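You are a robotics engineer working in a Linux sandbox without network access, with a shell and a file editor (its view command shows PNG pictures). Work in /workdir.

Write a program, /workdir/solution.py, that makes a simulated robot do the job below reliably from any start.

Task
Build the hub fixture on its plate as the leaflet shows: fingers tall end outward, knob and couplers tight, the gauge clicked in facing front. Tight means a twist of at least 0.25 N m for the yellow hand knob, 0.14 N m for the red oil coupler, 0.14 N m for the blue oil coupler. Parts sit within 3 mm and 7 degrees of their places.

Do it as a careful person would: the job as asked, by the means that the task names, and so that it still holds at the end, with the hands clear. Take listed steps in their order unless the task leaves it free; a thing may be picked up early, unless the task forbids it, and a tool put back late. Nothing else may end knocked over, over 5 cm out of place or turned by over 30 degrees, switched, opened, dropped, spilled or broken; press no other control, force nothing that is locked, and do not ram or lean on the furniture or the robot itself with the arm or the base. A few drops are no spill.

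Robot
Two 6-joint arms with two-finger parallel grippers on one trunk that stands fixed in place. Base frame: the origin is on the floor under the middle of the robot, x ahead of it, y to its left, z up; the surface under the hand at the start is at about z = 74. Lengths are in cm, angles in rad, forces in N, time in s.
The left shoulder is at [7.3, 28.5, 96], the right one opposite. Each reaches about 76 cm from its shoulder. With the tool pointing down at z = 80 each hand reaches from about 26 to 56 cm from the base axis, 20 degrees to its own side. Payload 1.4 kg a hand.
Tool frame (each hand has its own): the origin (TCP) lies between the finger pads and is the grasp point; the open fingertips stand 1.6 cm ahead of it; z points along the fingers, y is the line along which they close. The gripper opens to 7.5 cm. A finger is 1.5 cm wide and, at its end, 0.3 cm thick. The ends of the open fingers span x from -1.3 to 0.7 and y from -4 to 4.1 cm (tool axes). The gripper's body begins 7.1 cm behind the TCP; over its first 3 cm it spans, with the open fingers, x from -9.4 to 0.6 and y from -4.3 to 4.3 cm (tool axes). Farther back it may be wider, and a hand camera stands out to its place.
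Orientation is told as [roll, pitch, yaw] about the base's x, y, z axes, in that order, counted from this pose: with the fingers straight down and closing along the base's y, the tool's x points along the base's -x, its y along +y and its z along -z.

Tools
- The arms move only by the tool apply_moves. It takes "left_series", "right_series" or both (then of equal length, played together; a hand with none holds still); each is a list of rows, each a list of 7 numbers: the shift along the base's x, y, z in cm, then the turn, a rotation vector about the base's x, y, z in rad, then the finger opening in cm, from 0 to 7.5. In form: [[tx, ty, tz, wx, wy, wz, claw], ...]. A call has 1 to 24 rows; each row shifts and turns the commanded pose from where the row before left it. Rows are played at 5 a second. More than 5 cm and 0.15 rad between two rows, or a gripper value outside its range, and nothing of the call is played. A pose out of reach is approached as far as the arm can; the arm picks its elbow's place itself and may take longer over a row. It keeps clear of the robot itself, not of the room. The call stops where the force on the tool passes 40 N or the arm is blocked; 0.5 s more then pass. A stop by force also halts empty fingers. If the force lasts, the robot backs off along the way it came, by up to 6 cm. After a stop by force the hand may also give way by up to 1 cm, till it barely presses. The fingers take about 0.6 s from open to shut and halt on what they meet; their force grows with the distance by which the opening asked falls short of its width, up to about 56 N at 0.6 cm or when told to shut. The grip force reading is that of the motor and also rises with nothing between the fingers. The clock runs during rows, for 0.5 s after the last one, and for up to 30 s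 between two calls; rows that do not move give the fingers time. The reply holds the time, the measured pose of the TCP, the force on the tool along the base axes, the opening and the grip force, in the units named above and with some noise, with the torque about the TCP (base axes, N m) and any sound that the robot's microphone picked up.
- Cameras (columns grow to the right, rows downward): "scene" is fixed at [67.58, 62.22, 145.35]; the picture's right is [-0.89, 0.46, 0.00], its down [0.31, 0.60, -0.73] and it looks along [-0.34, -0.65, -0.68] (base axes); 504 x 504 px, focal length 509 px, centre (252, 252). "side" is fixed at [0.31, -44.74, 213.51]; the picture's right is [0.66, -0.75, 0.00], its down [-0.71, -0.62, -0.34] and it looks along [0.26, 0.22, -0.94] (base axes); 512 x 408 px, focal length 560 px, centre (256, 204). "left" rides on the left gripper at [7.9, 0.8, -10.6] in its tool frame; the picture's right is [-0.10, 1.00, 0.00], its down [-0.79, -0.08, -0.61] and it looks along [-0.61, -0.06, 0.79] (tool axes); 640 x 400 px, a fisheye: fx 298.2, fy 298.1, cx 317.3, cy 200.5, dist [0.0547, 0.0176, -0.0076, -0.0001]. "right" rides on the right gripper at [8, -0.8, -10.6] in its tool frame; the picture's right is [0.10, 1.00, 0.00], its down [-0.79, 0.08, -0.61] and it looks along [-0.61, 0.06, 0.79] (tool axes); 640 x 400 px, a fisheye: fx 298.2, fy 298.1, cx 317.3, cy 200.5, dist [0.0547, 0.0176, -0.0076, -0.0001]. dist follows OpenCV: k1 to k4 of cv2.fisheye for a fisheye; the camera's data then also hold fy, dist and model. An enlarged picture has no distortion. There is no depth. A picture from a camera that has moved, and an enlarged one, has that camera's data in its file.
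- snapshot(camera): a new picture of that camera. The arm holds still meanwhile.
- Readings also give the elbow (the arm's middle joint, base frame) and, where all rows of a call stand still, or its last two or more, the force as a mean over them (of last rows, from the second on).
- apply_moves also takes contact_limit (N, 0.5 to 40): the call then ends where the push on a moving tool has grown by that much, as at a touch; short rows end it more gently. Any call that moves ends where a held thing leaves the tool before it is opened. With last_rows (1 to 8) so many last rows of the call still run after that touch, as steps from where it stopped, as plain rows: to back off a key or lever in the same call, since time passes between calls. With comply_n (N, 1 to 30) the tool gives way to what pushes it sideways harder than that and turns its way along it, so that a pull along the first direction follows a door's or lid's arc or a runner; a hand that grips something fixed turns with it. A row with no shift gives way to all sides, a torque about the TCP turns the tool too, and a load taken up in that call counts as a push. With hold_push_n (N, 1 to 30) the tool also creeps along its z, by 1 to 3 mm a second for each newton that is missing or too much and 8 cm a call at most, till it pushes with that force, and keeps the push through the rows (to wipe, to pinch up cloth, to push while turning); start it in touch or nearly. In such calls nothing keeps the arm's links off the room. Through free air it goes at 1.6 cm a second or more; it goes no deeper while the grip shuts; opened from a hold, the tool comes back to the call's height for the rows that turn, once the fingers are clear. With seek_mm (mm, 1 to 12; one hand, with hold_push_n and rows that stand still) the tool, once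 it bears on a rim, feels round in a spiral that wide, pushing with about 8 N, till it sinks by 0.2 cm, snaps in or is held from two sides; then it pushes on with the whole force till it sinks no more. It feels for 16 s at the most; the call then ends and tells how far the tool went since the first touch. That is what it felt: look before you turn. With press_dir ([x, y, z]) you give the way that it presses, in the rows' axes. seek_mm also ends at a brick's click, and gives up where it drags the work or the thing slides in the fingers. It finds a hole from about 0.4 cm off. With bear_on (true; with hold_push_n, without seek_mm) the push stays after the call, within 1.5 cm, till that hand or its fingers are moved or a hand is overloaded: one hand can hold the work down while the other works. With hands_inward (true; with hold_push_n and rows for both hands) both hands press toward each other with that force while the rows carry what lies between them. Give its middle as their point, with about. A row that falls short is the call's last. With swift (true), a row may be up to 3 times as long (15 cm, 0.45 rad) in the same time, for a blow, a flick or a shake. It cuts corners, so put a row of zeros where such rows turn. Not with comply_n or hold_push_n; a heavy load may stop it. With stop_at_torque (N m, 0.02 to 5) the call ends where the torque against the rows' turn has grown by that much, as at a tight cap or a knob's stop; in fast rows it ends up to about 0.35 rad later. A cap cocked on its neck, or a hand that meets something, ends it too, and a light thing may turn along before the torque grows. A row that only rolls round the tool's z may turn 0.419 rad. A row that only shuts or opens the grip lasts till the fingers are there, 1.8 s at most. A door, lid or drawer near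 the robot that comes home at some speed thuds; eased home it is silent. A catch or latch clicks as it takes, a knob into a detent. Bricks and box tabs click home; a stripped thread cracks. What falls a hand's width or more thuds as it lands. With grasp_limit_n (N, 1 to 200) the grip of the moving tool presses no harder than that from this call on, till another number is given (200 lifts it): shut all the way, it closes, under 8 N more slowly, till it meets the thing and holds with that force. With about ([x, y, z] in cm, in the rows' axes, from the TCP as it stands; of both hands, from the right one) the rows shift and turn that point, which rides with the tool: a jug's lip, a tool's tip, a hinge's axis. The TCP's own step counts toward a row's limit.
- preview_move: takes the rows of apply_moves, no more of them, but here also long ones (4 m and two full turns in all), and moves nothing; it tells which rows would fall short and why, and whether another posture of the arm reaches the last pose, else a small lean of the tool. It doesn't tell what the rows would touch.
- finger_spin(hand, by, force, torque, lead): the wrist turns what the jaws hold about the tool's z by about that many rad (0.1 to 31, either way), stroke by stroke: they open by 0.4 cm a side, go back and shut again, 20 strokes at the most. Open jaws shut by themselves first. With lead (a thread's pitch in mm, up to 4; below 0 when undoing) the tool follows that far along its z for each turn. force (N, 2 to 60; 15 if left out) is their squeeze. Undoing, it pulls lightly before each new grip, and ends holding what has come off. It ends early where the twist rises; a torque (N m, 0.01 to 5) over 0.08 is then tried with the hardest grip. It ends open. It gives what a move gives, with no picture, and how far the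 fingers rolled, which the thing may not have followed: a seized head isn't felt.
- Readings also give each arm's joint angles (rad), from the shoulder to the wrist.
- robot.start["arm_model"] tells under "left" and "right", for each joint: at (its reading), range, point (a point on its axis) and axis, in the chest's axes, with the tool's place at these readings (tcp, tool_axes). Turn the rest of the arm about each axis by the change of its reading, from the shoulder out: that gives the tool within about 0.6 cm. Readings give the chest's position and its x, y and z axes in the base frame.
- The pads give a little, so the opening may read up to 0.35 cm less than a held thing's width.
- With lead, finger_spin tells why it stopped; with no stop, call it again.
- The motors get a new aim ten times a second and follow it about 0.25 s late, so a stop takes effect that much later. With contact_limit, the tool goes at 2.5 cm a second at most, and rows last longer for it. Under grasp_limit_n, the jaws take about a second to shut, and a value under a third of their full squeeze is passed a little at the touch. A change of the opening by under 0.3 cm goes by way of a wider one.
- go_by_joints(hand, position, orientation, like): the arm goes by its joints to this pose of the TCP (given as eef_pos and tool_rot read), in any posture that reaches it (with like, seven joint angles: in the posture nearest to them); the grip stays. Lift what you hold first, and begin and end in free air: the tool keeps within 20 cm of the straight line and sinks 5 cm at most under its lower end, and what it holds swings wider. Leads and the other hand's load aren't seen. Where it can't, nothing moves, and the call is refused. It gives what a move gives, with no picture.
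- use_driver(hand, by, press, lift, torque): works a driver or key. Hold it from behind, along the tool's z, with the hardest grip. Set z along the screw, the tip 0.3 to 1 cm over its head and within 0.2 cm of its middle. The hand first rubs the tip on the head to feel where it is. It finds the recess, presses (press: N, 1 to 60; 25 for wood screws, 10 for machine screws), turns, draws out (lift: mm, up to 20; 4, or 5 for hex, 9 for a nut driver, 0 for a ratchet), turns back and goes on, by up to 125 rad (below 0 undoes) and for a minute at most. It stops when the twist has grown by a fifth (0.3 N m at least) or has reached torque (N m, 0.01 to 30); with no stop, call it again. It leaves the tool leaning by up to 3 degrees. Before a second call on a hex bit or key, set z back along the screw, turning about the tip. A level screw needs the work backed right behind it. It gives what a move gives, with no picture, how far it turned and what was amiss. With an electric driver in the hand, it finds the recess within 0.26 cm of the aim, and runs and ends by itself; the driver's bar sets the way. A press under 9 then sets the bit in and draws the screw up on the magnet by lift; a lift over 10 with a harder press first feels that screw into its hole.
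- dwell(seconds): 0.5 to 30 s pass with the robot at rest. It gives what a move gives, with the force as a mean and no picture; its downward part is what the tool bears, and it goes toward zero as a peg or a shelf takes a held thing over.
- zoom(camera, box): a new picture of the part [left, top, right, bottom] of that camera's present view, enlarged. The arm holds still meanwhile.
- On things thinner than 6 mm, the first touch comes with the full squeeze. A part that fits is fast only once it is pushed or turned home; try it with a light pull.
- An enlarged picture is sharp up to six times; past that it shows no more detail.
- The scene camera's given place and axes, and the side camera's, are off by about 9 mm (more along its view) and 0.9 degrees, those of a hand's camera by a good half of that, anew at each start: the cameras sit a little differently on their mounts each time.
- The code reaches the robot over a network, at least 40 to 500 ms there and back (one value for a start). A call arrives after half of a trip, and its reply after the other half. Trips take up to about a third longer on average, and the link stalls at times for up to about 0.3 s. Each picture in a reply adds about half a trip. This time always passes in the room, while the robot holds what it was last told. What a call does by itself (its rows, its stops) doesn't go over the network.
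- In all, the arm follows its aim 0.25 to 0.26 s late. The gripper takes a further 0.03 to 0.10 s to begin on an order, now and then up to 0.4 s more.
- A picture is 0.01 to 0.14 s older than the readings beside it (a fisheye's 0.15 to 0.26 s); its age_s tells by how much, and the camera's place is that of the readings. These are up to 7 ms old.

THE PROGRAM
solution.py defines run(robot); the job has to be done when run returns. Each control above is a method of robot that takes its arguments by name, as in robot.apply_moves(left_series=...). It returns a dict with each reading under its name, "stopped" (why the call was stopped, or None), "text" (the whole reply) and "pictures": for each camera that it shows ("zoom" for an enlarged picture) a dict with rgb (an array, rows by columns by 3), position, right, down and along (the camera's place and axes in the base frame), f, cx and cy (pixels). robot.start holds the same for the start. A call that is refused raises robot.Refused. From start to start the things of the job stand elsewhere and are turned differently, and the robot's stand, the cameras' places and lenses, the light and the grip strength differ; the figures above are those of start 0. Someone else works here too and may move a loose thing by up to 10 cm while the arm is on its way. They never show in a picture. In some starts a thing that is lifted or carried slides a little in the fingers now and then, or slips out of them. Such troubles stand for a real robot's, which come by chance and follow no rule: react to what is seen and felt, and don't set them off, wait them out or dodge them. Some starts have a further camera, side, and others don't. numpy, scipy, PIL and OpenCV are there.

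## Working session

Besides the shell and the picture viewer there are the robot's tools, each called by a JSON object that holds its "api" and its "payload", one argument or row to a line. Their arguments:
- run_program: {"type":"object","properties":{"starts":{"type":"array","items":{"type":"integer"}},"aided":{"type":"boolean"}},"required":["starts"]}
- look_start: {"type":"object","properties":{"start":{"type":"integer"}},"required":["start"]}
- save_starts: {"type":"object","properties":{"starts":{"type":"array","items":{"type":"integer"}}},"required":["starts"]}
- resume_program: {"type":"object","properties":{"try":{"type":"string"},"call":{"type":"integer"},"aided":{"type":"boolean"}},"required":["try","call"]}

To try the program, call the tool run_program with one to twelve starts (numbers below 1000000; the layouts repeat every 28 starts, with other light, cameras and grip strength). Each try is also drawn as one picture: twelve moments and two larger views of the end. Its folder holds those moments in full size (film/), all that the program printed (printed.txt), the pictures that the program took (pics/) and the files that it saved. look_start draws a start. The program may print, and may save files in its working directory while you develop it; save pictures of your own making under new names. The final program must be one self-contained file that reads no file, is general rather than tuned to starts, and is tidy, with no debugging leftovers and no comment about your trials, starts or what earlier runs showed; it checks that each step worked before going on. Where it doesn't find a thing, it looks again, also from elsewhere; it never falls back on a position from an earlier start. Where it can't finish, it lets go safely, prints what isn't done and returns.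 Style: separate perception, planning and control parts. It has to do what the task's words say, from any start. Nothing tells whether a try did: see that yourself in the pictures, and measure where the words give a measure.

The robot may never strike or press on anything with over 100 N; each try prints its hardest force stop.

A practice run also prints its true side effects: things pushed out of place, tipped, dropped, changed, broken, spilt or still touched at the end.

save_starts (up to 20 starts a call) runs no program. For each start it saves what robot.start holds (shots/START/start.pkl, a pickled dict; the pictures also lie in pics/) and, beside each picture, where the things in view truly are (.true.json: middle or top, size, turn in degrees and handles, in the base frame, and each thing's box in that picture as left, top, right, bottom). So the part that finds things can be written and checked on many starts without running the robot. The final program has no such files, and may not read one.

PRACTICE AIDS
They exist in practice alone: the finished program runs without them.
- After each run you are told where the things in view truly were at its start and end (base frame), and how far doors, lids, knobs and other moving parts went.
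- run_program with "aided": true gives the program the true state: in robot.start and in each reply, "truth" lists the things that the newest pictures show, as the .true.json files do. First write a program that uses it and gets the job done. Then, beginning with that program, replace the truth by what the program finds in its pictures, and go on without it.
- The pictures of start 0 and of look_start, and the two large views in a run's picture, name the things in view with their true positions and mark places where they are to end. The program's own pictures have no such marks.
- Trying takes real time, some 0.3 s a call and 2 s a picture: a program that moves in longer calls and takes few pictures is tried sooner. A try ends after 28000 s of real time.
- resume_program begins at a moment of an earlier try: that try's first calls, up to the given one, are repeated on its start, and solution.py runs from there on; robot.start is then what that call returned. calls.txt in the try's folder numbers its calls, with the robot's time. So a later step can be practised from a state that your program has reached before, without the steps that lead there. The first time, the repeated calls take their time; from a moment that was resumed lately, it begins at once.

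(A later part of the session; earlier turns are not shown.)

```bash
cd /workdir; wc -l src/*.py; cat src/d_edges.py
```

```text
   252 src/a_geometry.py
   261 src/b_models.py
   148 src/c_linkage.py
   264 src/d_edges.py
   133 src/e_scene.py
   313 src/f_finding.py
    80 src/g_planning.py
   292 src/h_grasps.py
   165 src/i_arm.py
   196 src/k_job.py
   242 src/l_handling.py
   293 src/m_screwing.py
   105 src/n_run.py
  2744 total
# =============================================================================
# Perception: pictures and the fitting of shapes to their edges
# =============================================================================

class View:
    """One picture with its lens and the camera's pose in the room."""

    def __init__(self, picture, frame=None):
        self.rgb = np.ascontiguousarray(picture["rgb"])
        self.height, self.width = self.rgb.shape[:2]
        self.focal = np.array([picture["f"], picture.get("fy", picture["f"])])
        self.centre = np.array([picture["cx"], picture["cy"]]) - 0.5
        self.distortion = picture.get("dist")
        self.given = pose(picture["position"], Rotation.from_matrix(np.column_stack(
            [picture["right"], picture["down"], picture["along"]])).as_matrix())
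        self.frame = self.given if frame is None else frame
        self.linkage, self.joints, self.gap, self.screens, self.table_hues = None, None, OPEN, [], None
        self.forget()

    def forget(self):
        """Drop what can be worked out from the picture again."""
        self._tone, self._hues, self._grains = None, None, {}

    def shrink(self, share):
        """Make the picture smaller, to this share of its width."""
        size = np.round(np.array([self.width, self.height]) * share).astype(int)
        shares = size / (self.width, self.height)
        self.rgb = cv2.resize(self.rgb, size.tolist(), interpolation=cv2.INTER_AREA)
        self.focal, self.centre = self.focal * shares, (self.centre + 0.5) * shares - 0.5
        self.width, self.height = size.tolist()
        self.forget()

    @property
    def tone(self):
        if self._tone is None:
            self._tone = cv2.GaussianBlur(np.log(self.rgb.astype(np.float32) + 24), (0, 0), 0.8)
        return self._tone

    @property
    def hues(self):
        """Green over red, blue over green, and brightness, each as a logarithm."""
        if self._hues is None:
            red, green, blue = cv2.split(cv2.GaussianBlur(np.log(self.rgb.astype(np.float32) + 4), (0, 0), 0.8))
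            self._hues = np.stack([green - red, blue - green, green])
        return self._hues

    def paint(self, colour):
        """How surely each pixel has this colour, judged against the light that the teal table shows."""
        green, blue, bright = self.hues + (np.float32((0.42, 0.04, 0)) - self.table_hues)[:, None, None]
        margins = {
            "table": lambda: [(0.14 - np.abs(green - 0.42)) / 0.06, (0.1 - np.abs(blue - 0.04)) / 0.04],
            "steel": lambda: [(0.29 - green) / 0.14, (green + 0.04) / 0.04, (blue + 0.02) / 0.04, (bright + 1.2) / 0.3],
            "mauve": lambda: [(0.28 - green) / 0.12, (green + 0.4) / 0.1, (blue - 0.065) / 0.03],
            "pink": lambda: [(-0.02 - green) / 0.04, (green + 0.3) / 0.1, (blue - 0.07) / 0.03],
            "black": lambda: [(0.3 - green) / 0.1, (green + 0.3) / 0.1, (0.1 - blue) / 0.04, (-0.7 - bright) / 0.3],
            "yellow": lambda: [(-0.3 - blue) / 0.15, (green + 0.7) / 0.1],
            "red": lambda: [(-0.4 - green) / 0.2, (blue + 0.3) / 0.1],
            "blue": lambda: [(green - 0.6) / 0.2, (blue - 0.25) / 0.1]}[colour]()
        margin = functools.reduce(np.minimum, margins)
        return np.clip(0.5 + (np.maximum(margin, (-0.9 - bright) / 0.3) if colour == "mauve" else margin), 0, 1)

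    def cover(self, things, margin):
        """A mask of the hand and of these shapes in their frames, grown by so many pixels."""
        mask, to_camera = np.zeros((self.height, self.width), np.uint8), inverse(self.frame)
        for shape, frame in self.screens + [(shape, to_camera @ frame) for shape, frame in things]:
            for solid in shape.solids:
                points = carry(frame, solid.outline)
                points = points[points[:, 2] > 0.15 * np.linalg.norm(points, axis=1)]
                if len(points) > 2:
                    cv2.fillConvexPoly(mask, cv2.convexHull(self.pixels(points).round().astype(np.int32)), 1)
        return cv2.dilate(mask, cv2.getStructuringElement(cv2.MORPH_ELLIPSE, (2 * margin + 1,) * 2)) > 0

    def scale_at(self, point):
        """Pixels per centimetre."""
        return self.focal[0] / np.linalg.norm(point - self.frame[:3, 3])

    def locate(self):
        """Take a hand camera's pose, and the hand's place in its picture, from the arm's calibration."""
        self.frame = self.linkage.camera(self.joints)
        self.screens = [(hand_shape(round(self.gap, 1)), inverse(self.linkage.mount))]

    def _bend(self, angle):
        k, square = self.distortion, angle * angle
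        return angle * (1 + square * (k[0] + square * (k[1] + square * (k[2] + square * k[3]))))

    def pixels(self, points):
        """Where points given in the camera's own frame appear."""
        flat = points[..., :2]
        if self.distortion is None:
            return flat / np.maximum(points[..., 2:], 1e-3) * self.focal + self.centre
        radius = np.maximum(np.linalg.norm(flat, axis=-1, keepdims=True), 1e-9)
        angle = np.minimum(np.arctan2(radius, points[..., 2:]), 1.4)
        return flat / radius * self._bend(angle) * self.focal + self.centre

    def project(self, points):
        return self.pixels(carry(inverse(self.frame), points))

    def rays(self, pixels):
        flat = (np.asarray(pixels, float) - self.centre) / self.focal
        if self.distortion is None:
            local = unit(np.concatenate([flat, np.ones_like(flat[..., :1])], axis=-1))
        else:
            radius = np.maximum(np.linalg.norm(flat, axis=-1, keepdims=True), 1e-9)
            angles = np.linspace(0, 1.4, 300)
            angle = np.interp(radius, self._bend(angles), angles)
            local = np.concatenate([flat / radius * np.sin(angle), np.cos(angle)], axis=-1)
        return local @ self.frame[:3, :3].T

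    def on_level(self, pixels, z):
        """The points at height z that the pixels show."""
        rays, eye = self.rays(pixels), self.frame[:3, 3]
        return eye + rays * (z - eye[2]) / np.minimum(rays[..., 2:], -0.02)

    def inside(self, pixels, border=3):
        within = ((pixels >= border) & (pixels < np.array([self.width, self.height]) - border)).all(axis=-1)
        if self.distortion is not None:
            within &= np.linalg.norm((pixels - self.centre) / self.focal, axis=-1) < 1.15
        return within

    def screened(self, points, others=(), margin=0.12):
        """Which points (camera frame) lie behind the hand or behind the other things."""
        hidden = np.zeros(len(points), bool)
        to_camera = inverse(self.frame)
        for shape, frame in self.screens + [(shape, to_camera @ frame) for shape, frame in others]:
            back = inverse(frame)
            hidden |= shape.hides(back[:3, 3], carry(back, points), margin)
        return hidden

    @staticmethod
    def sample(image, pixels):
        pixels = pixels.astype(np.float32)
        return cv2.remap(image, pixels[..., 0], pixels[..., 1], cv2.INTER_LINEAR,
                         borderMode=cv2.BORDER_REPLICATE)

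    def grain(self, shrink):
        """Strength and doubled direction of the edges in the picture made smaller by this factor."""
        if shrink not in self._grains:
            small = cv2.resize(self.tone, None, fx=1 / shrink, fy=1 / shrink, interpolation=cv2.INTER_AREA)
            small = cv2.GaussianBlur(small, (0, 0), 0.7)
            x, y = (cv2.Sobel(small, cv2.CV_32F, *order, scale=0.125) for order in ((1, 0), (0, 1)))
            self._grains[shrink] = cv2.merge([sum(cv2.split(x * x - y * y)), sum(cv2.split(2 * x * y))])
        return self._grains[shrink]

    def crossings(self, pixels, normals, reach, keep=4):
        """Offsets and strengths of the clearest edges that cross each normal."""
        steps = np.arange(-reach - 2, reach + 3.0)
        sideways = normals[:, ::-1] * (1, -1)
        line = pixels[:, None] + steps[None, :, None] * normals[:, None]
        profile = sum(self.sample(self.tone, line + side * sideways[:, None]) for side in (-2, -1, 0, 1, 2)) / 5
        change = np.linalg.norm(profile[:, 2:] - profile[:, :-2], axis=2)
        before, middle, after = change[:, :-2], change[:, 1:-1], change[:, 2:]
        peak = (middle >= before) & (middle > after) & (middle > 0.035)
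        offsets = steps[2:-2] + 0.5 * (before - after) / np.minimum(before + after - 2 * middle, -1e-6)
        strengths = np.where(peak, middle, 0)
        best = np.argsort(-strengths, axis=1)[:, :keep]
        return np.take_along_axis(offsets, best, 1), np.take_along_axis(strengths, best, 1)


def seen_edges(view, shape, local, others=()):
    """The visible edge points of a shape that has the pose local in the camera's frame."""
    points, tangents, seen = shape.edges(inverse(local)[:3, 3])
    placed = carry(local, points)
    pixels = view.pixels(placed)
    along = view.pixels(carry(local, points + 0.01 * tangents)) - pixels
    seen &= view.inside(pixels) & (placed[:, 2] > 1)
    seen[seen] = ~view.screened(placed[seen], others)
    return points[seen], pixels[seen], unit(along[seen])[:, ::-1] * (1, -1), seen


def edge_slopes(view, local, points, normals):
    """Pixels of the points, and how they move along the normals with a twist of the shape."""
    pixels = view.pixels(carry(local, points))
    placed = carry(local, points)
    slide = np.stack([((view.pixels(placed + 0.01 * axis) - pixels) * normals).sum(axis=1) / 0.01
                      for axis in local[:3, :3].T], axis=1)
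    return pixels, np.hstack([slide, np.cross(points, slide)])


class Fit:
    """A fitted pose in the room, the share of edges that bear it out, and its information matrix."""

    def __init__(self, frame, support=0.0, count=0, information=None):
        self.frame, self.support, self.count, self.information = frame, support, count, information


def fit_shape(view, shape, guess, spread, reaches=(8, 4, 3), others=(), prior=None):
    """Move a shape onto the picture's edges; spread tells how far each twist axis may stray from the prior."""
    local = inverse(view.frame) @ guess
    anchor = inverse(view.frame) @ (guess if prior is None else prior)
    stiffness = np.diag(np.asarray(spread, float) ** -2) if np.ndim(spread) == 1 else spread
    for reach in reaches:
        points, origin, normals, _ = seen_edges(view, shape, local, others)
        if len(points) < 8:
            return Fit(guess)
        offsets, strengths = view.crossings(origin, normals, reach)
        clarity = strengths / (strengths + 0.12)
        for width in (0.6 * reach, 0.45 * reach, 0.3 * reach, 0.3 * reach):
            width = max(width, 0.7)
            pixels, slopes = edge_slopes(view, local, points, normals)
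            misses = offsets - ((pixels - origin) * normals).sum(axis=1)[:, None]
            votes = clarity * np.exp(-0.5 * (misses / width) ** 2)
            best = votes.argmax(axis=1)[:, None]
            miss, vote = np.take_along_axis(misses, best, 1)[:, 0], np.take_along_axis(votes, best, 1)[:, 0]
            weights = vote / (2.0 * width) ** 2
            information = slopes.T @ (slopes * weights[:, None])
            pull = slopes.T @ (weights * miss) - stiffness @ twist_of(inverse(anchor) @ local)
            local = local @ twist(np.linalg.solve(information + stiffness, pull))
    return Fit(view.frame @ local, float(np.mean((np.abs(miss) < 1.2) & (vote > 0))), len(points), information)


def agreed(frame, fits):
    """The pose near this one on which fits from several views agree, each as far as it is sure."""
    fits, apart = [fit for fit in fits if fit.count], np.diag([0.15] * 3 + [0.01] * 3) ** 2
    weights = [np.linalg.inv(np.linalg.inv(fit.information + 1e-3 * np.eye(6)) + apart) for fit in fits]
    pull = sum((weight @ twist_of(inverse(frame) @ fit.frame) for weight, fit in zip(weights, fits)), np.zeros(6))
    return frame @ twist(np.linalg.solve(sum(weights) + np.eye(6), pull))


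def filling(view, paint, corners, shifts=np.zeros((1, 2))):
    """For each shift in pixels, the mean paint inside the corners' outline, and that just around it."""
    hull = cv2.convexHull(view.project(corners).astype(np.float32))[:, 0]
    hull = np.vstack([hull, hull[:1]])
    lengths = np.r_[0, np.cumsum(np.linalg.norm(np.diff(hull, axis=0), axis=1))]
    rim = np.stack([np.interp(np.linspace(0, lengths[-1], 24, endpoint=False), lengths, axis) for axis in hull.T], 1)
    middle = rim.mean(axis=0)
    inner = np.vstack([middle + share * (rim[::step] - middle) for share, step in ((0.8, 1), (0.5, 2), (0.2, 6))])
    outer = rim + unit(rim - middle) * max(2.5, 0.2 * view.scale_at(corners[0]))
    return np.array([view.sample(paint, points + shifts[:, None]).mean(axis=1) for points in (inner, outer)])


def suits(view, pixels, normals, shifts, shrink, paint=None, coloured=None):
    """How well edges suit the picture, made smaller by a factor, when they are moved by each of the shifts in pixels."""
    if len(pixels) < 8:
        return np.zeros(len(shifts))
    keep = np.linspace(0, len(pixels) - 1, min(len(pixels), 130)).astype(int)
    grain = view.sample(view.grain(shrink), np.float32((pixels[keep] + 0.5) / shrink - 0.5) + np.float32(shifts / shrink)[:, None])
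    x, y = normals[keep].T.astype(np.float32)
    across = np.sqrt(np.maximum(grain[..., 0] * (x * x - y * y) + grain[..., 1] * (2 * x * y), 0))
    scores = (across / (across + 0.04)).mean(axis=1)
    return scores if paint is None else scores + (0.6, -0.6) @ filling(view, paint, coloured, shifts)


@functools.lru_cache(maxsize=None)
def ball(radius, dimensions):
    """The points of a grid that lie within so many steps of its origin."""
    steps = np.array(list(itertools.product(range(-radius, radius + 1), repeat=dimensions)))
    return steps[np.linalg.norm(steps, axis=1) <= radius + 0.5]


def slide_shape(view, shape, guess, radius, others=(), level=True, paint=None, coloured=None):
    """Shift a shape, level or across the line of sight, by up to radius to where it suits the picture best."""
    points, pixels, normals, _ = seen_edges(view, shape, inverse(view.frame) @ guess, others)
    if len(points) < 8:
        return guess, 0.0
    middle = carry(guess, points.mean(axis=0))
    reach = radius * view.scale_at(middle)
    shrink = int(max(1, round(reach / 14)))
    shifts = shrink * ball(round(reach / shrink), 2)
    scores = suits(view, pixels, normals, shifts, shrink, paint, coloured)
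    target, eye = view.project(middle) + shifts[scores.argmax()], view.frame[:3, 3]
    moved = view.on_level(target, middle[2]) if level else eye + np.linalg.norm(middle - eye) * view.rays(target)
    return shifted(guess, moved - middle), float(scores.max())
```

```bash
cd /workdir; cat src/f_finding.py; cat w/t7.py; cat w/t5.py
```

```text
# =============================================================================
# Perception: finding the plate and the parts
# =============================================================================

def table_hues(view, earlier):
    """The table's colour in this camera, if the picture shows enough of it."""
    hues = view.hues[:, ::3, ::3]
    teal = (hues[0] > 0.18) & (np.abs(hues[1]) < 0.3) & (hues[2] > 3.8)
    return np.median(hues[:, teal], axis=1) if teal.mean() > 0.2 else earlier


def find_plate(view):
    """Fit the plate where a grey patch of its size lies amid the table's colour; gives the best fit."""
    step, best = 0.5, Fit(None)
    grid = np.stack(np.meshgrid(np.arange(10, 90, step), np.arange(-60, 50, step), indexing="ij"), axis=-1)
    pixels = view.project(np.dstack([grid, np.full(grid.shape[:2], TABLE_Z + PLATE_THICKNESS)]))
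    paint = np.where(view.cover([], 3), 0, view.paint("steel") - view.paint("table"))
    plan = view.sample(paint.astype(np.float32), pixels) * view.inside(pixels)
    inner, outer = (cv2.boxFilter(plan, -1, (round(width / step), round(depth / step)), normalize=False)
                    for depth, width in ((17, 26), (24, 33)))
    scores = 2 * inner - outer
    middle = grid[np.unravel_index(scores.argmax(), scores.shape)]
    for yaw in (0, -0.1, 0.1):
        guess = upright(*middle, TABLE_Z + PLATE_THICKNESS, yaw) @ pose((0, 4, 0))
        fit = fit_shape(view, PLATE, slide_shape(view, PLATE, guess, 2.5)[0], [2, 2, 2, 0.06, 0.06, 0.1],
                        (16, 12, 8, 4, 3))
        best = max(best, fit, key=lambda fit: fit.support)
    return best


def measure_mount(view, tool):
    """Learn from the gripper's fingers in the picture how the camera sits on the hand."""
    view.screens, linkage = [], view.linkage
    fit = fit_shape(view, finger_outline(view.gap), tool, [0.6] * 3 + [0.008] * 3, (40, 24, 16, 8, 4, 3))
    note(view, "mount", [(finger_outline(view.gap), fit.frame)], fit.support)  #D
    if fit.support > 0.6:
        mount = inverse(fit.frame) @ view.frame
        slopes = np.stack([twist_of(mount @ twist(-step) @ inverse(mount)) for step in 1e-4 * np.eye(6)], 1) / 1e-4
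        linkage.mount_seen = twist_of(inverse(linkage.told_mount) @ mount)
        linkage.mount_information = 0.3 * slopes.T @ fit.information @ slopes


def stiffness_in(frame, spreads):
    """A prior for a twist in this frame, from spreads along and about the axes that the frame is given in."""
    axes = np.kron(np.eye(2), frame[:3, :3])
    return axes.T @ np.diag(np.array(spreads) ** -2.0) @ axes


def level_stiffness(frame, shift, height, lean, yaw):
    return stiffness_in(frame, [shift, shift, height, lean, lean, yaw])


def reaches_for(view, point, distance):
    """How far in pixels to look for edges, round by round, when a shape may be off by the distance."""
    return [reach for reach in (48, 24, 12, 6) if reach < distance * view.scale_at(point)] + [4, 3]


def shown_share(view, kind, frame, others):
    """How much of a part's upper half neither the hand nor the other things hide."""
    points = carry(inverse(view.frame) @ frame, kind.skin[kind.skin[:, 2] >= kind.middle[2]])
    return np.mean(view.inside(view.pixels(points)) & ~view.screened(points, others, 0.0))


def fit_held(view, kind, held, ray, others=()):
    """Fit a part between the pads.

    It may sit farther along the ray on which it was seen, have slid down, or have swung about the line of closing.
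    """
    tool, best, most = view.linkage.tool(view.joints), None, -np.inf
    stiffness = stiffness_in(held, [1, 1, 1, 0.006, 0.025, 0.01])
    doubts = np.vstack([0.06 * np.eye(3), 0.1 * (tool @ held)[2, :3], 0.35 * ray @ held[:3, :3]])
    stiffness[:3, :3] = np.linalg.inv(doubts.T @ doubts)
    starts = [(0, deep) for deep in (0, 0.35, -0.35, 0.7)] + [(slide, 0) for slide in (0.2, -0.2, 0.4, -0.4, 0.65, 0.9)]
    for swing in (0, -0.15, 0.15, -0.3, 0.3, -0.5, 0.5, -0.7, 0.7):
        for slide, deep in starts:
            prior = shifted(tool @ turned(held, about_y(swing), TIP), -slide * UP)
            fit = fit_shape(view, kind.shape, shifted(prior, deep * tool[:3, :3] @ ray), stiffness, others=others, prior=prior)
            worth = fit.support - 0.12 * abs(slide) - 0.1 * abs(deep) - 0.15 * bool(swing)
            if worth > most:
                best, most = fit, worth
        if most > 0.6:
            break
    return best


def fit_resting(view, kind, frame, level, others):
    """Fit a part that is near this pose and rests on a level, which settles how far it is from the camera."""
    ray = unit(frame[:3, 3] - view.frame[:3, 3])
    prior = shifted(frame, (level - carry(frame, kind.skin)[:, 2].min()) * ray / min(ray[2], -0.2))
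    fits = [fit_shape(view, kind.shape, shifted(prior, shift * unit(ray * (1, 1, 0))),
                      level_stiffness(prior, 0.3, 0.02, 0.01, 0.015), (6, 4, 3), others, prior)
            for shift in (0, -0.25, 0.25, -0.5, 0.5)]
    return max(fits, key=lambda fit: fit.support - 0.1 * np.linalg.norm((fit.frame - prior)[:3, 3]))


def fit_cocked(view, kind, seat, others):
    """Fit a part that has not sunk squarely into its seat."""
    best = Fit(seat)
    for about, degrees in itertools.product((about_y, about_x), (8, -8, 16, -16, 24, -24)):
        guess = seat @ pose(0.5 * UP, about(degrees * DEG)) @ pose(-0.5 * UP)
        guess = shifted(guess, (seat[2, 3] - carry(guess, kind.skin)[:, 2].min()) * UP)
        fit = fit_shape(view, kind.shape, guess, level_stiffness(guess, 0.12, 0.2, 0.05, 0.03),
                        reaches_for(view, seat[:3, 3], 0.45), others)
        best = max(best, fit, key=lambda fit: fit.support * (fit.count > 20))
    return best


def lookalikes(scene, colour, skip=()):
    """The known things that may show this colour."""
    vivid = colour in ("yellow", "red", "blue", "pink")
    return [(thing.shape, thing.frame) for thing in scene.things(skip) if not vivid or thing is scene.fixed.get("leaflet")
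            or thing.kind and colour in (thing.kind.colour, {GAUGE: "yellow", FINGER: "pink"}.get(thing.kind))]


def unexplained(view, scene, colour, skip=()):
    """The paint of a colour, undecided where the hand or a known thing that may have this colour is."""
    margin = round(max(3, 0.35 * view.scale_at(view.on_level(view.centre, TABLE_Z))))
    return np.where(view.cover(lookalikes(scene, colour, skip), margin), np.float32(0.5), view.paint(colour))


Match = collections.namedtuple("Match", "score support kind frame seen")
NO_MATCH = Match(0.0, 0.0, None, None, None)
SURE = 0.56


def by_score(match):
    return match.score


def credible(match):
    """Whether a match will do for a part that is expected there."""
    return match.score > SURE - 0.06 or match.support > 0.6


def judge(view, kind, fit, paint):
    """How well a fitted part suits a picture, from 0 to 1: by its edges and its colour, and by its edges alone."""
    shown = min(1.0, fit.count / (0.3 * len(kind.shape.points)))
    (inside, around), decided = (filling(view, image, kind.coloured(fit.frame))[:, 0]
                                 for image in (paint, (paint != 0.5).astype(np.float32)))
    return shown * (fit.support + inside - around) / (1 + max(0.2, decided.mean())), shown * fit.support


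def match_part(view, scene, kind, guesses, radius, paint, skip=(), give=0.08):
    """The best fit of the best few of the guessed resting poses.

    The camera is never quite as high as it is read, so the part may be seen over or under its rest by about give.
    """
    others = scene.screens(view, guesses[0][:3, 3], skip, kind.radius + radius)
    slid = sorted((slide_shape(view, kind.shape, guess, radius, others, True, paint, kind.coloured(guess))
                   for guess in guesses), key=lambda entry: -entry[1])
    best, reaches = NO_MATCH, reaches_for(view, guesses[0][:3, 3], 0.45)
    for guess, _ in slid[:4]:
        spin = 0.001 if kind.period == ROUND and abs(guess[2, 2]) > 0.99 else 0.15
        fit = fit_shape(view, kind.shape, guess, level_stiffness(guess, 0.3 + give, give, 0.003, spin), reaches, others)
        rest = shifted(fit.frame, (guess - fit.frame)[2, 3] * UP)
        best = max(best, Match(*judge(view, kind, fit, paint), kind, rest, fit.frame), key=by_score)
    spin = turn_by_holes(view, best.seen) if best.kind is BODY else None
    return best if spin is None else best._replace(frame=best.frame @ spin, seen=best.seen @ spin)


def rematch(view, scene, part):
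    """Match a known part near where it was."""
    paint = unexplained(view, scene, part.kind.colour, [part])
    return match_part(view, scene, part.kind, [part.frame], 1.3, paint, [part], 0.25)


def match_anew(view, scene, part, match):
    """This match of a known part, or a clearly better one that finds it turned or fallen."""
    if match.score > 0.78:
        return match
    other = identify(view, scene, view.project(part.middle), [part.kind], [part])
    log("  other", match.score, other.score, lean_of(other.frame) / DEG if other.kind else 0)  #D
    return other if other.score > match.score + (0.02 if rests_alike(other, part) else 0.08) else match


def match_tumbled(views, scene, kind, guess, skip=()):
    """Find a part that may lie or lean in any way near a guessed pose, in views from different sides."""
    point = carry(guess, kind.middle)
    sights = [(view, unexplained(view, scene, kind.colour, skip), scene.screens(view, point, skip, kind.radius + 2))
              for view in views]

    def slid(frame, radius, sights):
        frames, scores = zip(*(slide_shape(view, kind.shape, frame, radius, (), False, paint, kind.coloured(frame), 8)
                               for view, paint, _ in sights))
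        middles = np.array([carry(moved, kind.middle) for moved in frames])
        middle, miss = meeting(unit(middles - [view.frame[:3, 3] for view, _, _ in sights]), middles)
        return np.mean(scores) - 0.15 * miss, shifted(frame, middle - carry(frame, kind.middle))

    def best_few(frames, radius, sights, count):
        ranked = sorted((slid(frame, radius, sights) for frame in frames), key=lambda entry: -entry[0])
        return [frame for _, frame in ranked[:count]]

    def fitted(frame):
        for swing, off in ((0.15, 0.7), (0.08, 0.4), (0.005, 0.4)):
            fits = [fit_shape(view, kind.shape, frame, [0.25] * 3 + [swing] * 3, reaches_for(view, point, off), others)
                    for view, _, others in sights]
            frame = agreed(frame, fits)
        marks = [judge(view, kind, fit, paint) for fit, (view, paint, _) in zip(fits, sights)]
        return Match(*np.average(marks, axis=0, weights=[fit.count + 1 for fit in fits]), kind, frame, frame)

    frames = best_few([shifted(attitude, point) for attitude in kind.attitudes()], 2.0, sights[-2:], 80)
    best = max(map(fitted, [guess] + best_few(frames, 0.6, sights, 10)), key=by_score)
    rest = kind.settled(best.frame, scene.level_at(views[0], views[0].project(carry(best.frame, kind.middle))))
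    settled = rest[2, :3] @ best.frame[2, :3] > 0.99 and abs(((rest - best.frame) @ np.r_[kind.middle, 1])[2]) < 0.5
    return best._replace(frame=rest) if settled else best


def rests_alike(match, part):
    return match.kind is not None and match.frame[2, :3] @ part.frame[2, :3] > 0.95


def hole_at(view, frame, hole):
    """How much darker a spot of the body's top is than what is round it, and the radius of the dark patch."""
    radii, angles = np.arange(0.025, 0.9, 0.05), np.arange(24) * 15 * DEG
    rings = np.dstack([hole + radii[:, None, None] * np.c_[np.cos(angles), np.sin(angles)], np.full((18, 24), DISC_HEIGHT)])
    points, eye = carry(inverse(view.frame) @ frame, rings), carry(inverse(frame), view.frame[:3, 3])
    pixels = view.pixels(points)
    if (not view.inside(pixels).all() or view.screened(points[-1]).any()
            or BODY.shape.hides(eye, rings[-1] + 0.15 * UP, 0.1).any()):
        return None
    reds = view.sample(view.tone, pixels)[..., 0]
    around, core = np.median(reds[-2:]), np.median(reds[4:8])
    return around - core, 0.4 + 0.05 * (reds[8:15] < (around + core) / 2).mean(axis=1).sum()


def turn_by_holes(view, frame):
    """The body's pockets look alike after each eighth of a turn; its wide dowel holes and its pin holes tell which."""
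    def evidence(candidate):
        holes = zip((1, 1, -1, -1), (hole_at(view, candidate, hole) for hole in DOWEL_HOLES + PIN_HOLES))
        return sum(0.3 + sign * (hole[1] - 0.54) if hole[0] > 0.12 else -0.3 for sign, hole in holes if hole)

    spins = [upright(0, 0, 0, eighths * 45 * DEG) for eighths in (0, 1, -1, 2)]
    log("holes", [round(float(evidence(frame @ spin)), 3) for spin in spins])  #D
    return max(spins, key=lambda spin: evidence(frame @ spin) + 0.04 * (spin is spins[0]))


def rests_at(view, scene, pixel, kind, standing):
    """The resting poses of a kind whose middle shows at the pixel."""
    if standing and kind.name in RACK_SEATS:
        seats = [scene.rack_seat(kind.name), *scene.open_seats(kind)]
        return [seat for seat in seats
                if np.linalg.norm(view.on_level(pixel, carry(seat, kind.middle)[2]) - carry(seat, kind.middle)) < 2.5]
    level = scene.level_at(view, pixel)
    return [shifted(rest, (*view.on_level(pixel, level + carry(rest, kind.middle)[2])[:2], level))
            for rest in kind.rests(standing)]


def seeds(view, scene, colour, free, reach):
    """The innermost pixel and the area in cm2 of each patch of a colour in the free part of the picture."""
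    paint = (view.paint(colour) > 0.7) & free
    _, labels, stats, _ = cv2.connectedComponentsWithStats(paint.astype(np.uint8))
    depth = cv2.distanceTransform(np.pad(paint, 1).astype(np.uint8), cv2.DIST_L2, 3)[1:-1, 1:-1]
    for index in np.flatnonzero(stats[1:, cv2.CC_STAT_AREA] >= 12) + 1:
        left, top, width, height, area = stats[index]
        window = np.s_[top:top + height, left:left + width]
        inner = np.where(labels[window] == index, depth[window], 0)
        rows, columns = np.nonzero(inner >= 0.8 * inner.max())
        pixel = np.array([left + columns[len(rows) // 2], top + rows[len(rows) // 2]], float)
        point = view.on_level(pixel, TABLE_Z + 2)
        if (inner.max() > 1.5 and view.inside(pixel, 6) and scene.on_table(point, 0.3)
                and np.linalg.norm(point - view.frame[:3, 3]) < reach):
            yield pixel, area / view.scale_at(point) ** 2


def identify(view, scene, pixel, kinds, skip=(), radius=0.0):
    """The kind and the resting pose that explain best what is at this pixel, or within a radius (cm) of it."""
    best = NO_MATCH
    for standing, kind in itertools.product((True, False), kinds):
        rests = rests_at(view, scene, pixel, kind, standing) if standing or best.score < 0.78 else []
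        if rests:
            paint = unexplained(view, scene, kind.colour, skip)
            match = match_part(view, scene, kind, rests, max(radius, 0.6 * kind.radius + 1.0), paint, skip)
            best = max(best, match._replace(score=match.score - 0.05 * (not standing)), key=by_score)
    return best


def strange_patches(view, scene, kinds, reach):
    """Patches within reach of the camera that nothing known explains, each with the kinds that it may be of."""
    for colour in ("yellow", "red", "blue", "mauve", "black", "steel"):
        telltale = "pink" if colour == "mauve" else colour
        if any(kind.colour == colour for kind in kinds):
            free = ~view.cover(lookalikes(scene, telltale), 4)
            for pixel, area in sorted(seeds(view, scene, telltale, free, reach), key=lambda seed: -seed[1]):
                if not view.cover(lookalikes(scene, telltale), 3)[int(pixel[1]), int(pixel[0])]:
                    yield pixel, [kind for kind in kinds if kind.colour == colour
                                  and 0.25 * kind.radius ** 2 < area < 5 * kind.radius * max(kind.radius, kind.height)]


def find_leaflet(views, scene):
    """The leaflet's pose, from where behind the plate no view shows bare table."""
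    step = 0.5
    grid = np.stack(np.meshgrid(np.arange(0, 50, step), np.arange(-60, 60, step), indexing="ij"), axis=-1)
    points = carry(scene.plate, np.dstack([grid, np.full(grid.shape[:2], -PLATE_THICKNESS)]))
    bare = np.zeros(grid.shape[:2], np.float32)
    for view in views:
        pixels = view.project(points)
        near = view.inside(pixels) & (np.linalg.norm(points - view.frame[:3, 3], axis=2) < 60)
        bare += near * view.sample(view.paint("table"), pixels)
        view.forget()
    bare, best = np.minimum(bare / 2, 1), (-np.inf, None)
    rim = np.array([(0, y, -1, 0) for y in range(-20, 21)]
                   + [(x, 20.5 * sign, 0, sign) for x in range(1, 14) for sign in (1, -1)])
    spots = grid[16:60, 60:180].reshape(-1, 2)
    for yaw in np.arange(-24, 25, 2) * DEG:
        inner, outer = ((spots[:, None] + (rim[:, :2] + side * rim[:, 2:]) @ about_z(yaw)[:2, :2].T - grid[0, 0]) / step
                        for side in (-0.8, 0.8))
        scores = (View.sample(bare, outer[..., ::-1]) - View.sample(bare, inner[..., ::-1])).mean(axis=1)
        best = max(best, (scores.max(), upright(*spots[scores.argmax()], -PLATE_THICKNESS, yaw)),
                   key=lambda entry: entry[0])
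    log("leaflet", best[0], best[1][:2, 3], yaw_of(best[1]) / DEG)  #D
    return scene.plate @ best[1] if best[0] > 0.4 else None


exec(open('/workdir/dev/lib.py').read())
kind=FINGER;rng=np.random.default_rng(0)
sets=[(294,290,292),(308,304,306),(319,315,317),(328,324,326)]
TR=pickle.load(open('tr.pkl','rb'));A=list(kind.attitudes())
for ns,true in zip(sets,TR):
    V=[raw_view('047_start115',n) for n in ns];sc=V[0].b.scene;sc.parts=[p for p in sc.parts if p.fitted or p.kind is not kind]
    point=carry(sc.open_seats(kind)[0],kind.middle)
    sights=[(v,unexplained(v,sc,'mauve')) for v in V]
    def slid(frame,step,n,blur):
        shifts,middle=step*ball(n,3),carry(frame,kind.middle)
        scores=sum(suits(view,*seen_edges(view,kind.shape,inverse(view.frame)@frame)[1:3],view.project(middle+shifts)-view.project(middle),max(1,round(blur*step*view.scale_at(point))),paint,kind.coloured(frame)) for view,paint in sights)
        return scores.max(),shifted(frame,shifts[scores.argmax()])
    rand=[shifted(A[i],point) for i in rng.choice(len(A),100)]
    near=[shifted(pose(rotation=turn(unit(rng.normal(size=3))*12*DEG)@true[:3,:3])@pose(-kind.middle),point) for _ in range(10)]
    print(ns,'true off',carry(true,kind.middle)-point)
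    for step,k,blur in ((.4,4,.7),(.4,4,.45),(.4,4,.3),(.32,5,.7),(.32,5,.45)):
        t=time.time();r=np.array([slid(f,step,k,blur)[0] for f in rand]);t=time.time()-t;n=[slid(f,step,k,blur) for f in near]
        print('  ',step,k,blur,'%.0fs'%(t*13),'rank%',[int((r>s).sum()) for s,_ in n],'err',np.round([np.linalg.norm(carry(f,kind.middle)-carry(true,kind.middle)) for _,f in n],1))
exec(open('/workdir/dev/lib.py').read())
ims=[]
for run,ns,kind,pt in [('047_start115',(294,290,292),FINGER,None),('047_start115',(308,304,306),FINGER,None),('047_start115',(319,315,317),FINGER,None),('047_start115',(328,324,326),FINGER,None),('047_start113',(200,201,208),RED_COUPLER,(22.5,-50.5,73.5))]:
    V=[raw_view(run,n) for n in ns];sc=V[0].b.scene
    sc.parts=[p for p in sc.parts if p.fitted or p.kind is not kind]
    t=time.time();m=match_tumbled(V,sc,kind,pose(pt) if pt else sc.open_seats(kind)[0])
    print(time.time()-t,m.score,m.support,carry(m.frame,kind.middle),m.frame[2,:3],m.frame is not m.seen)
```

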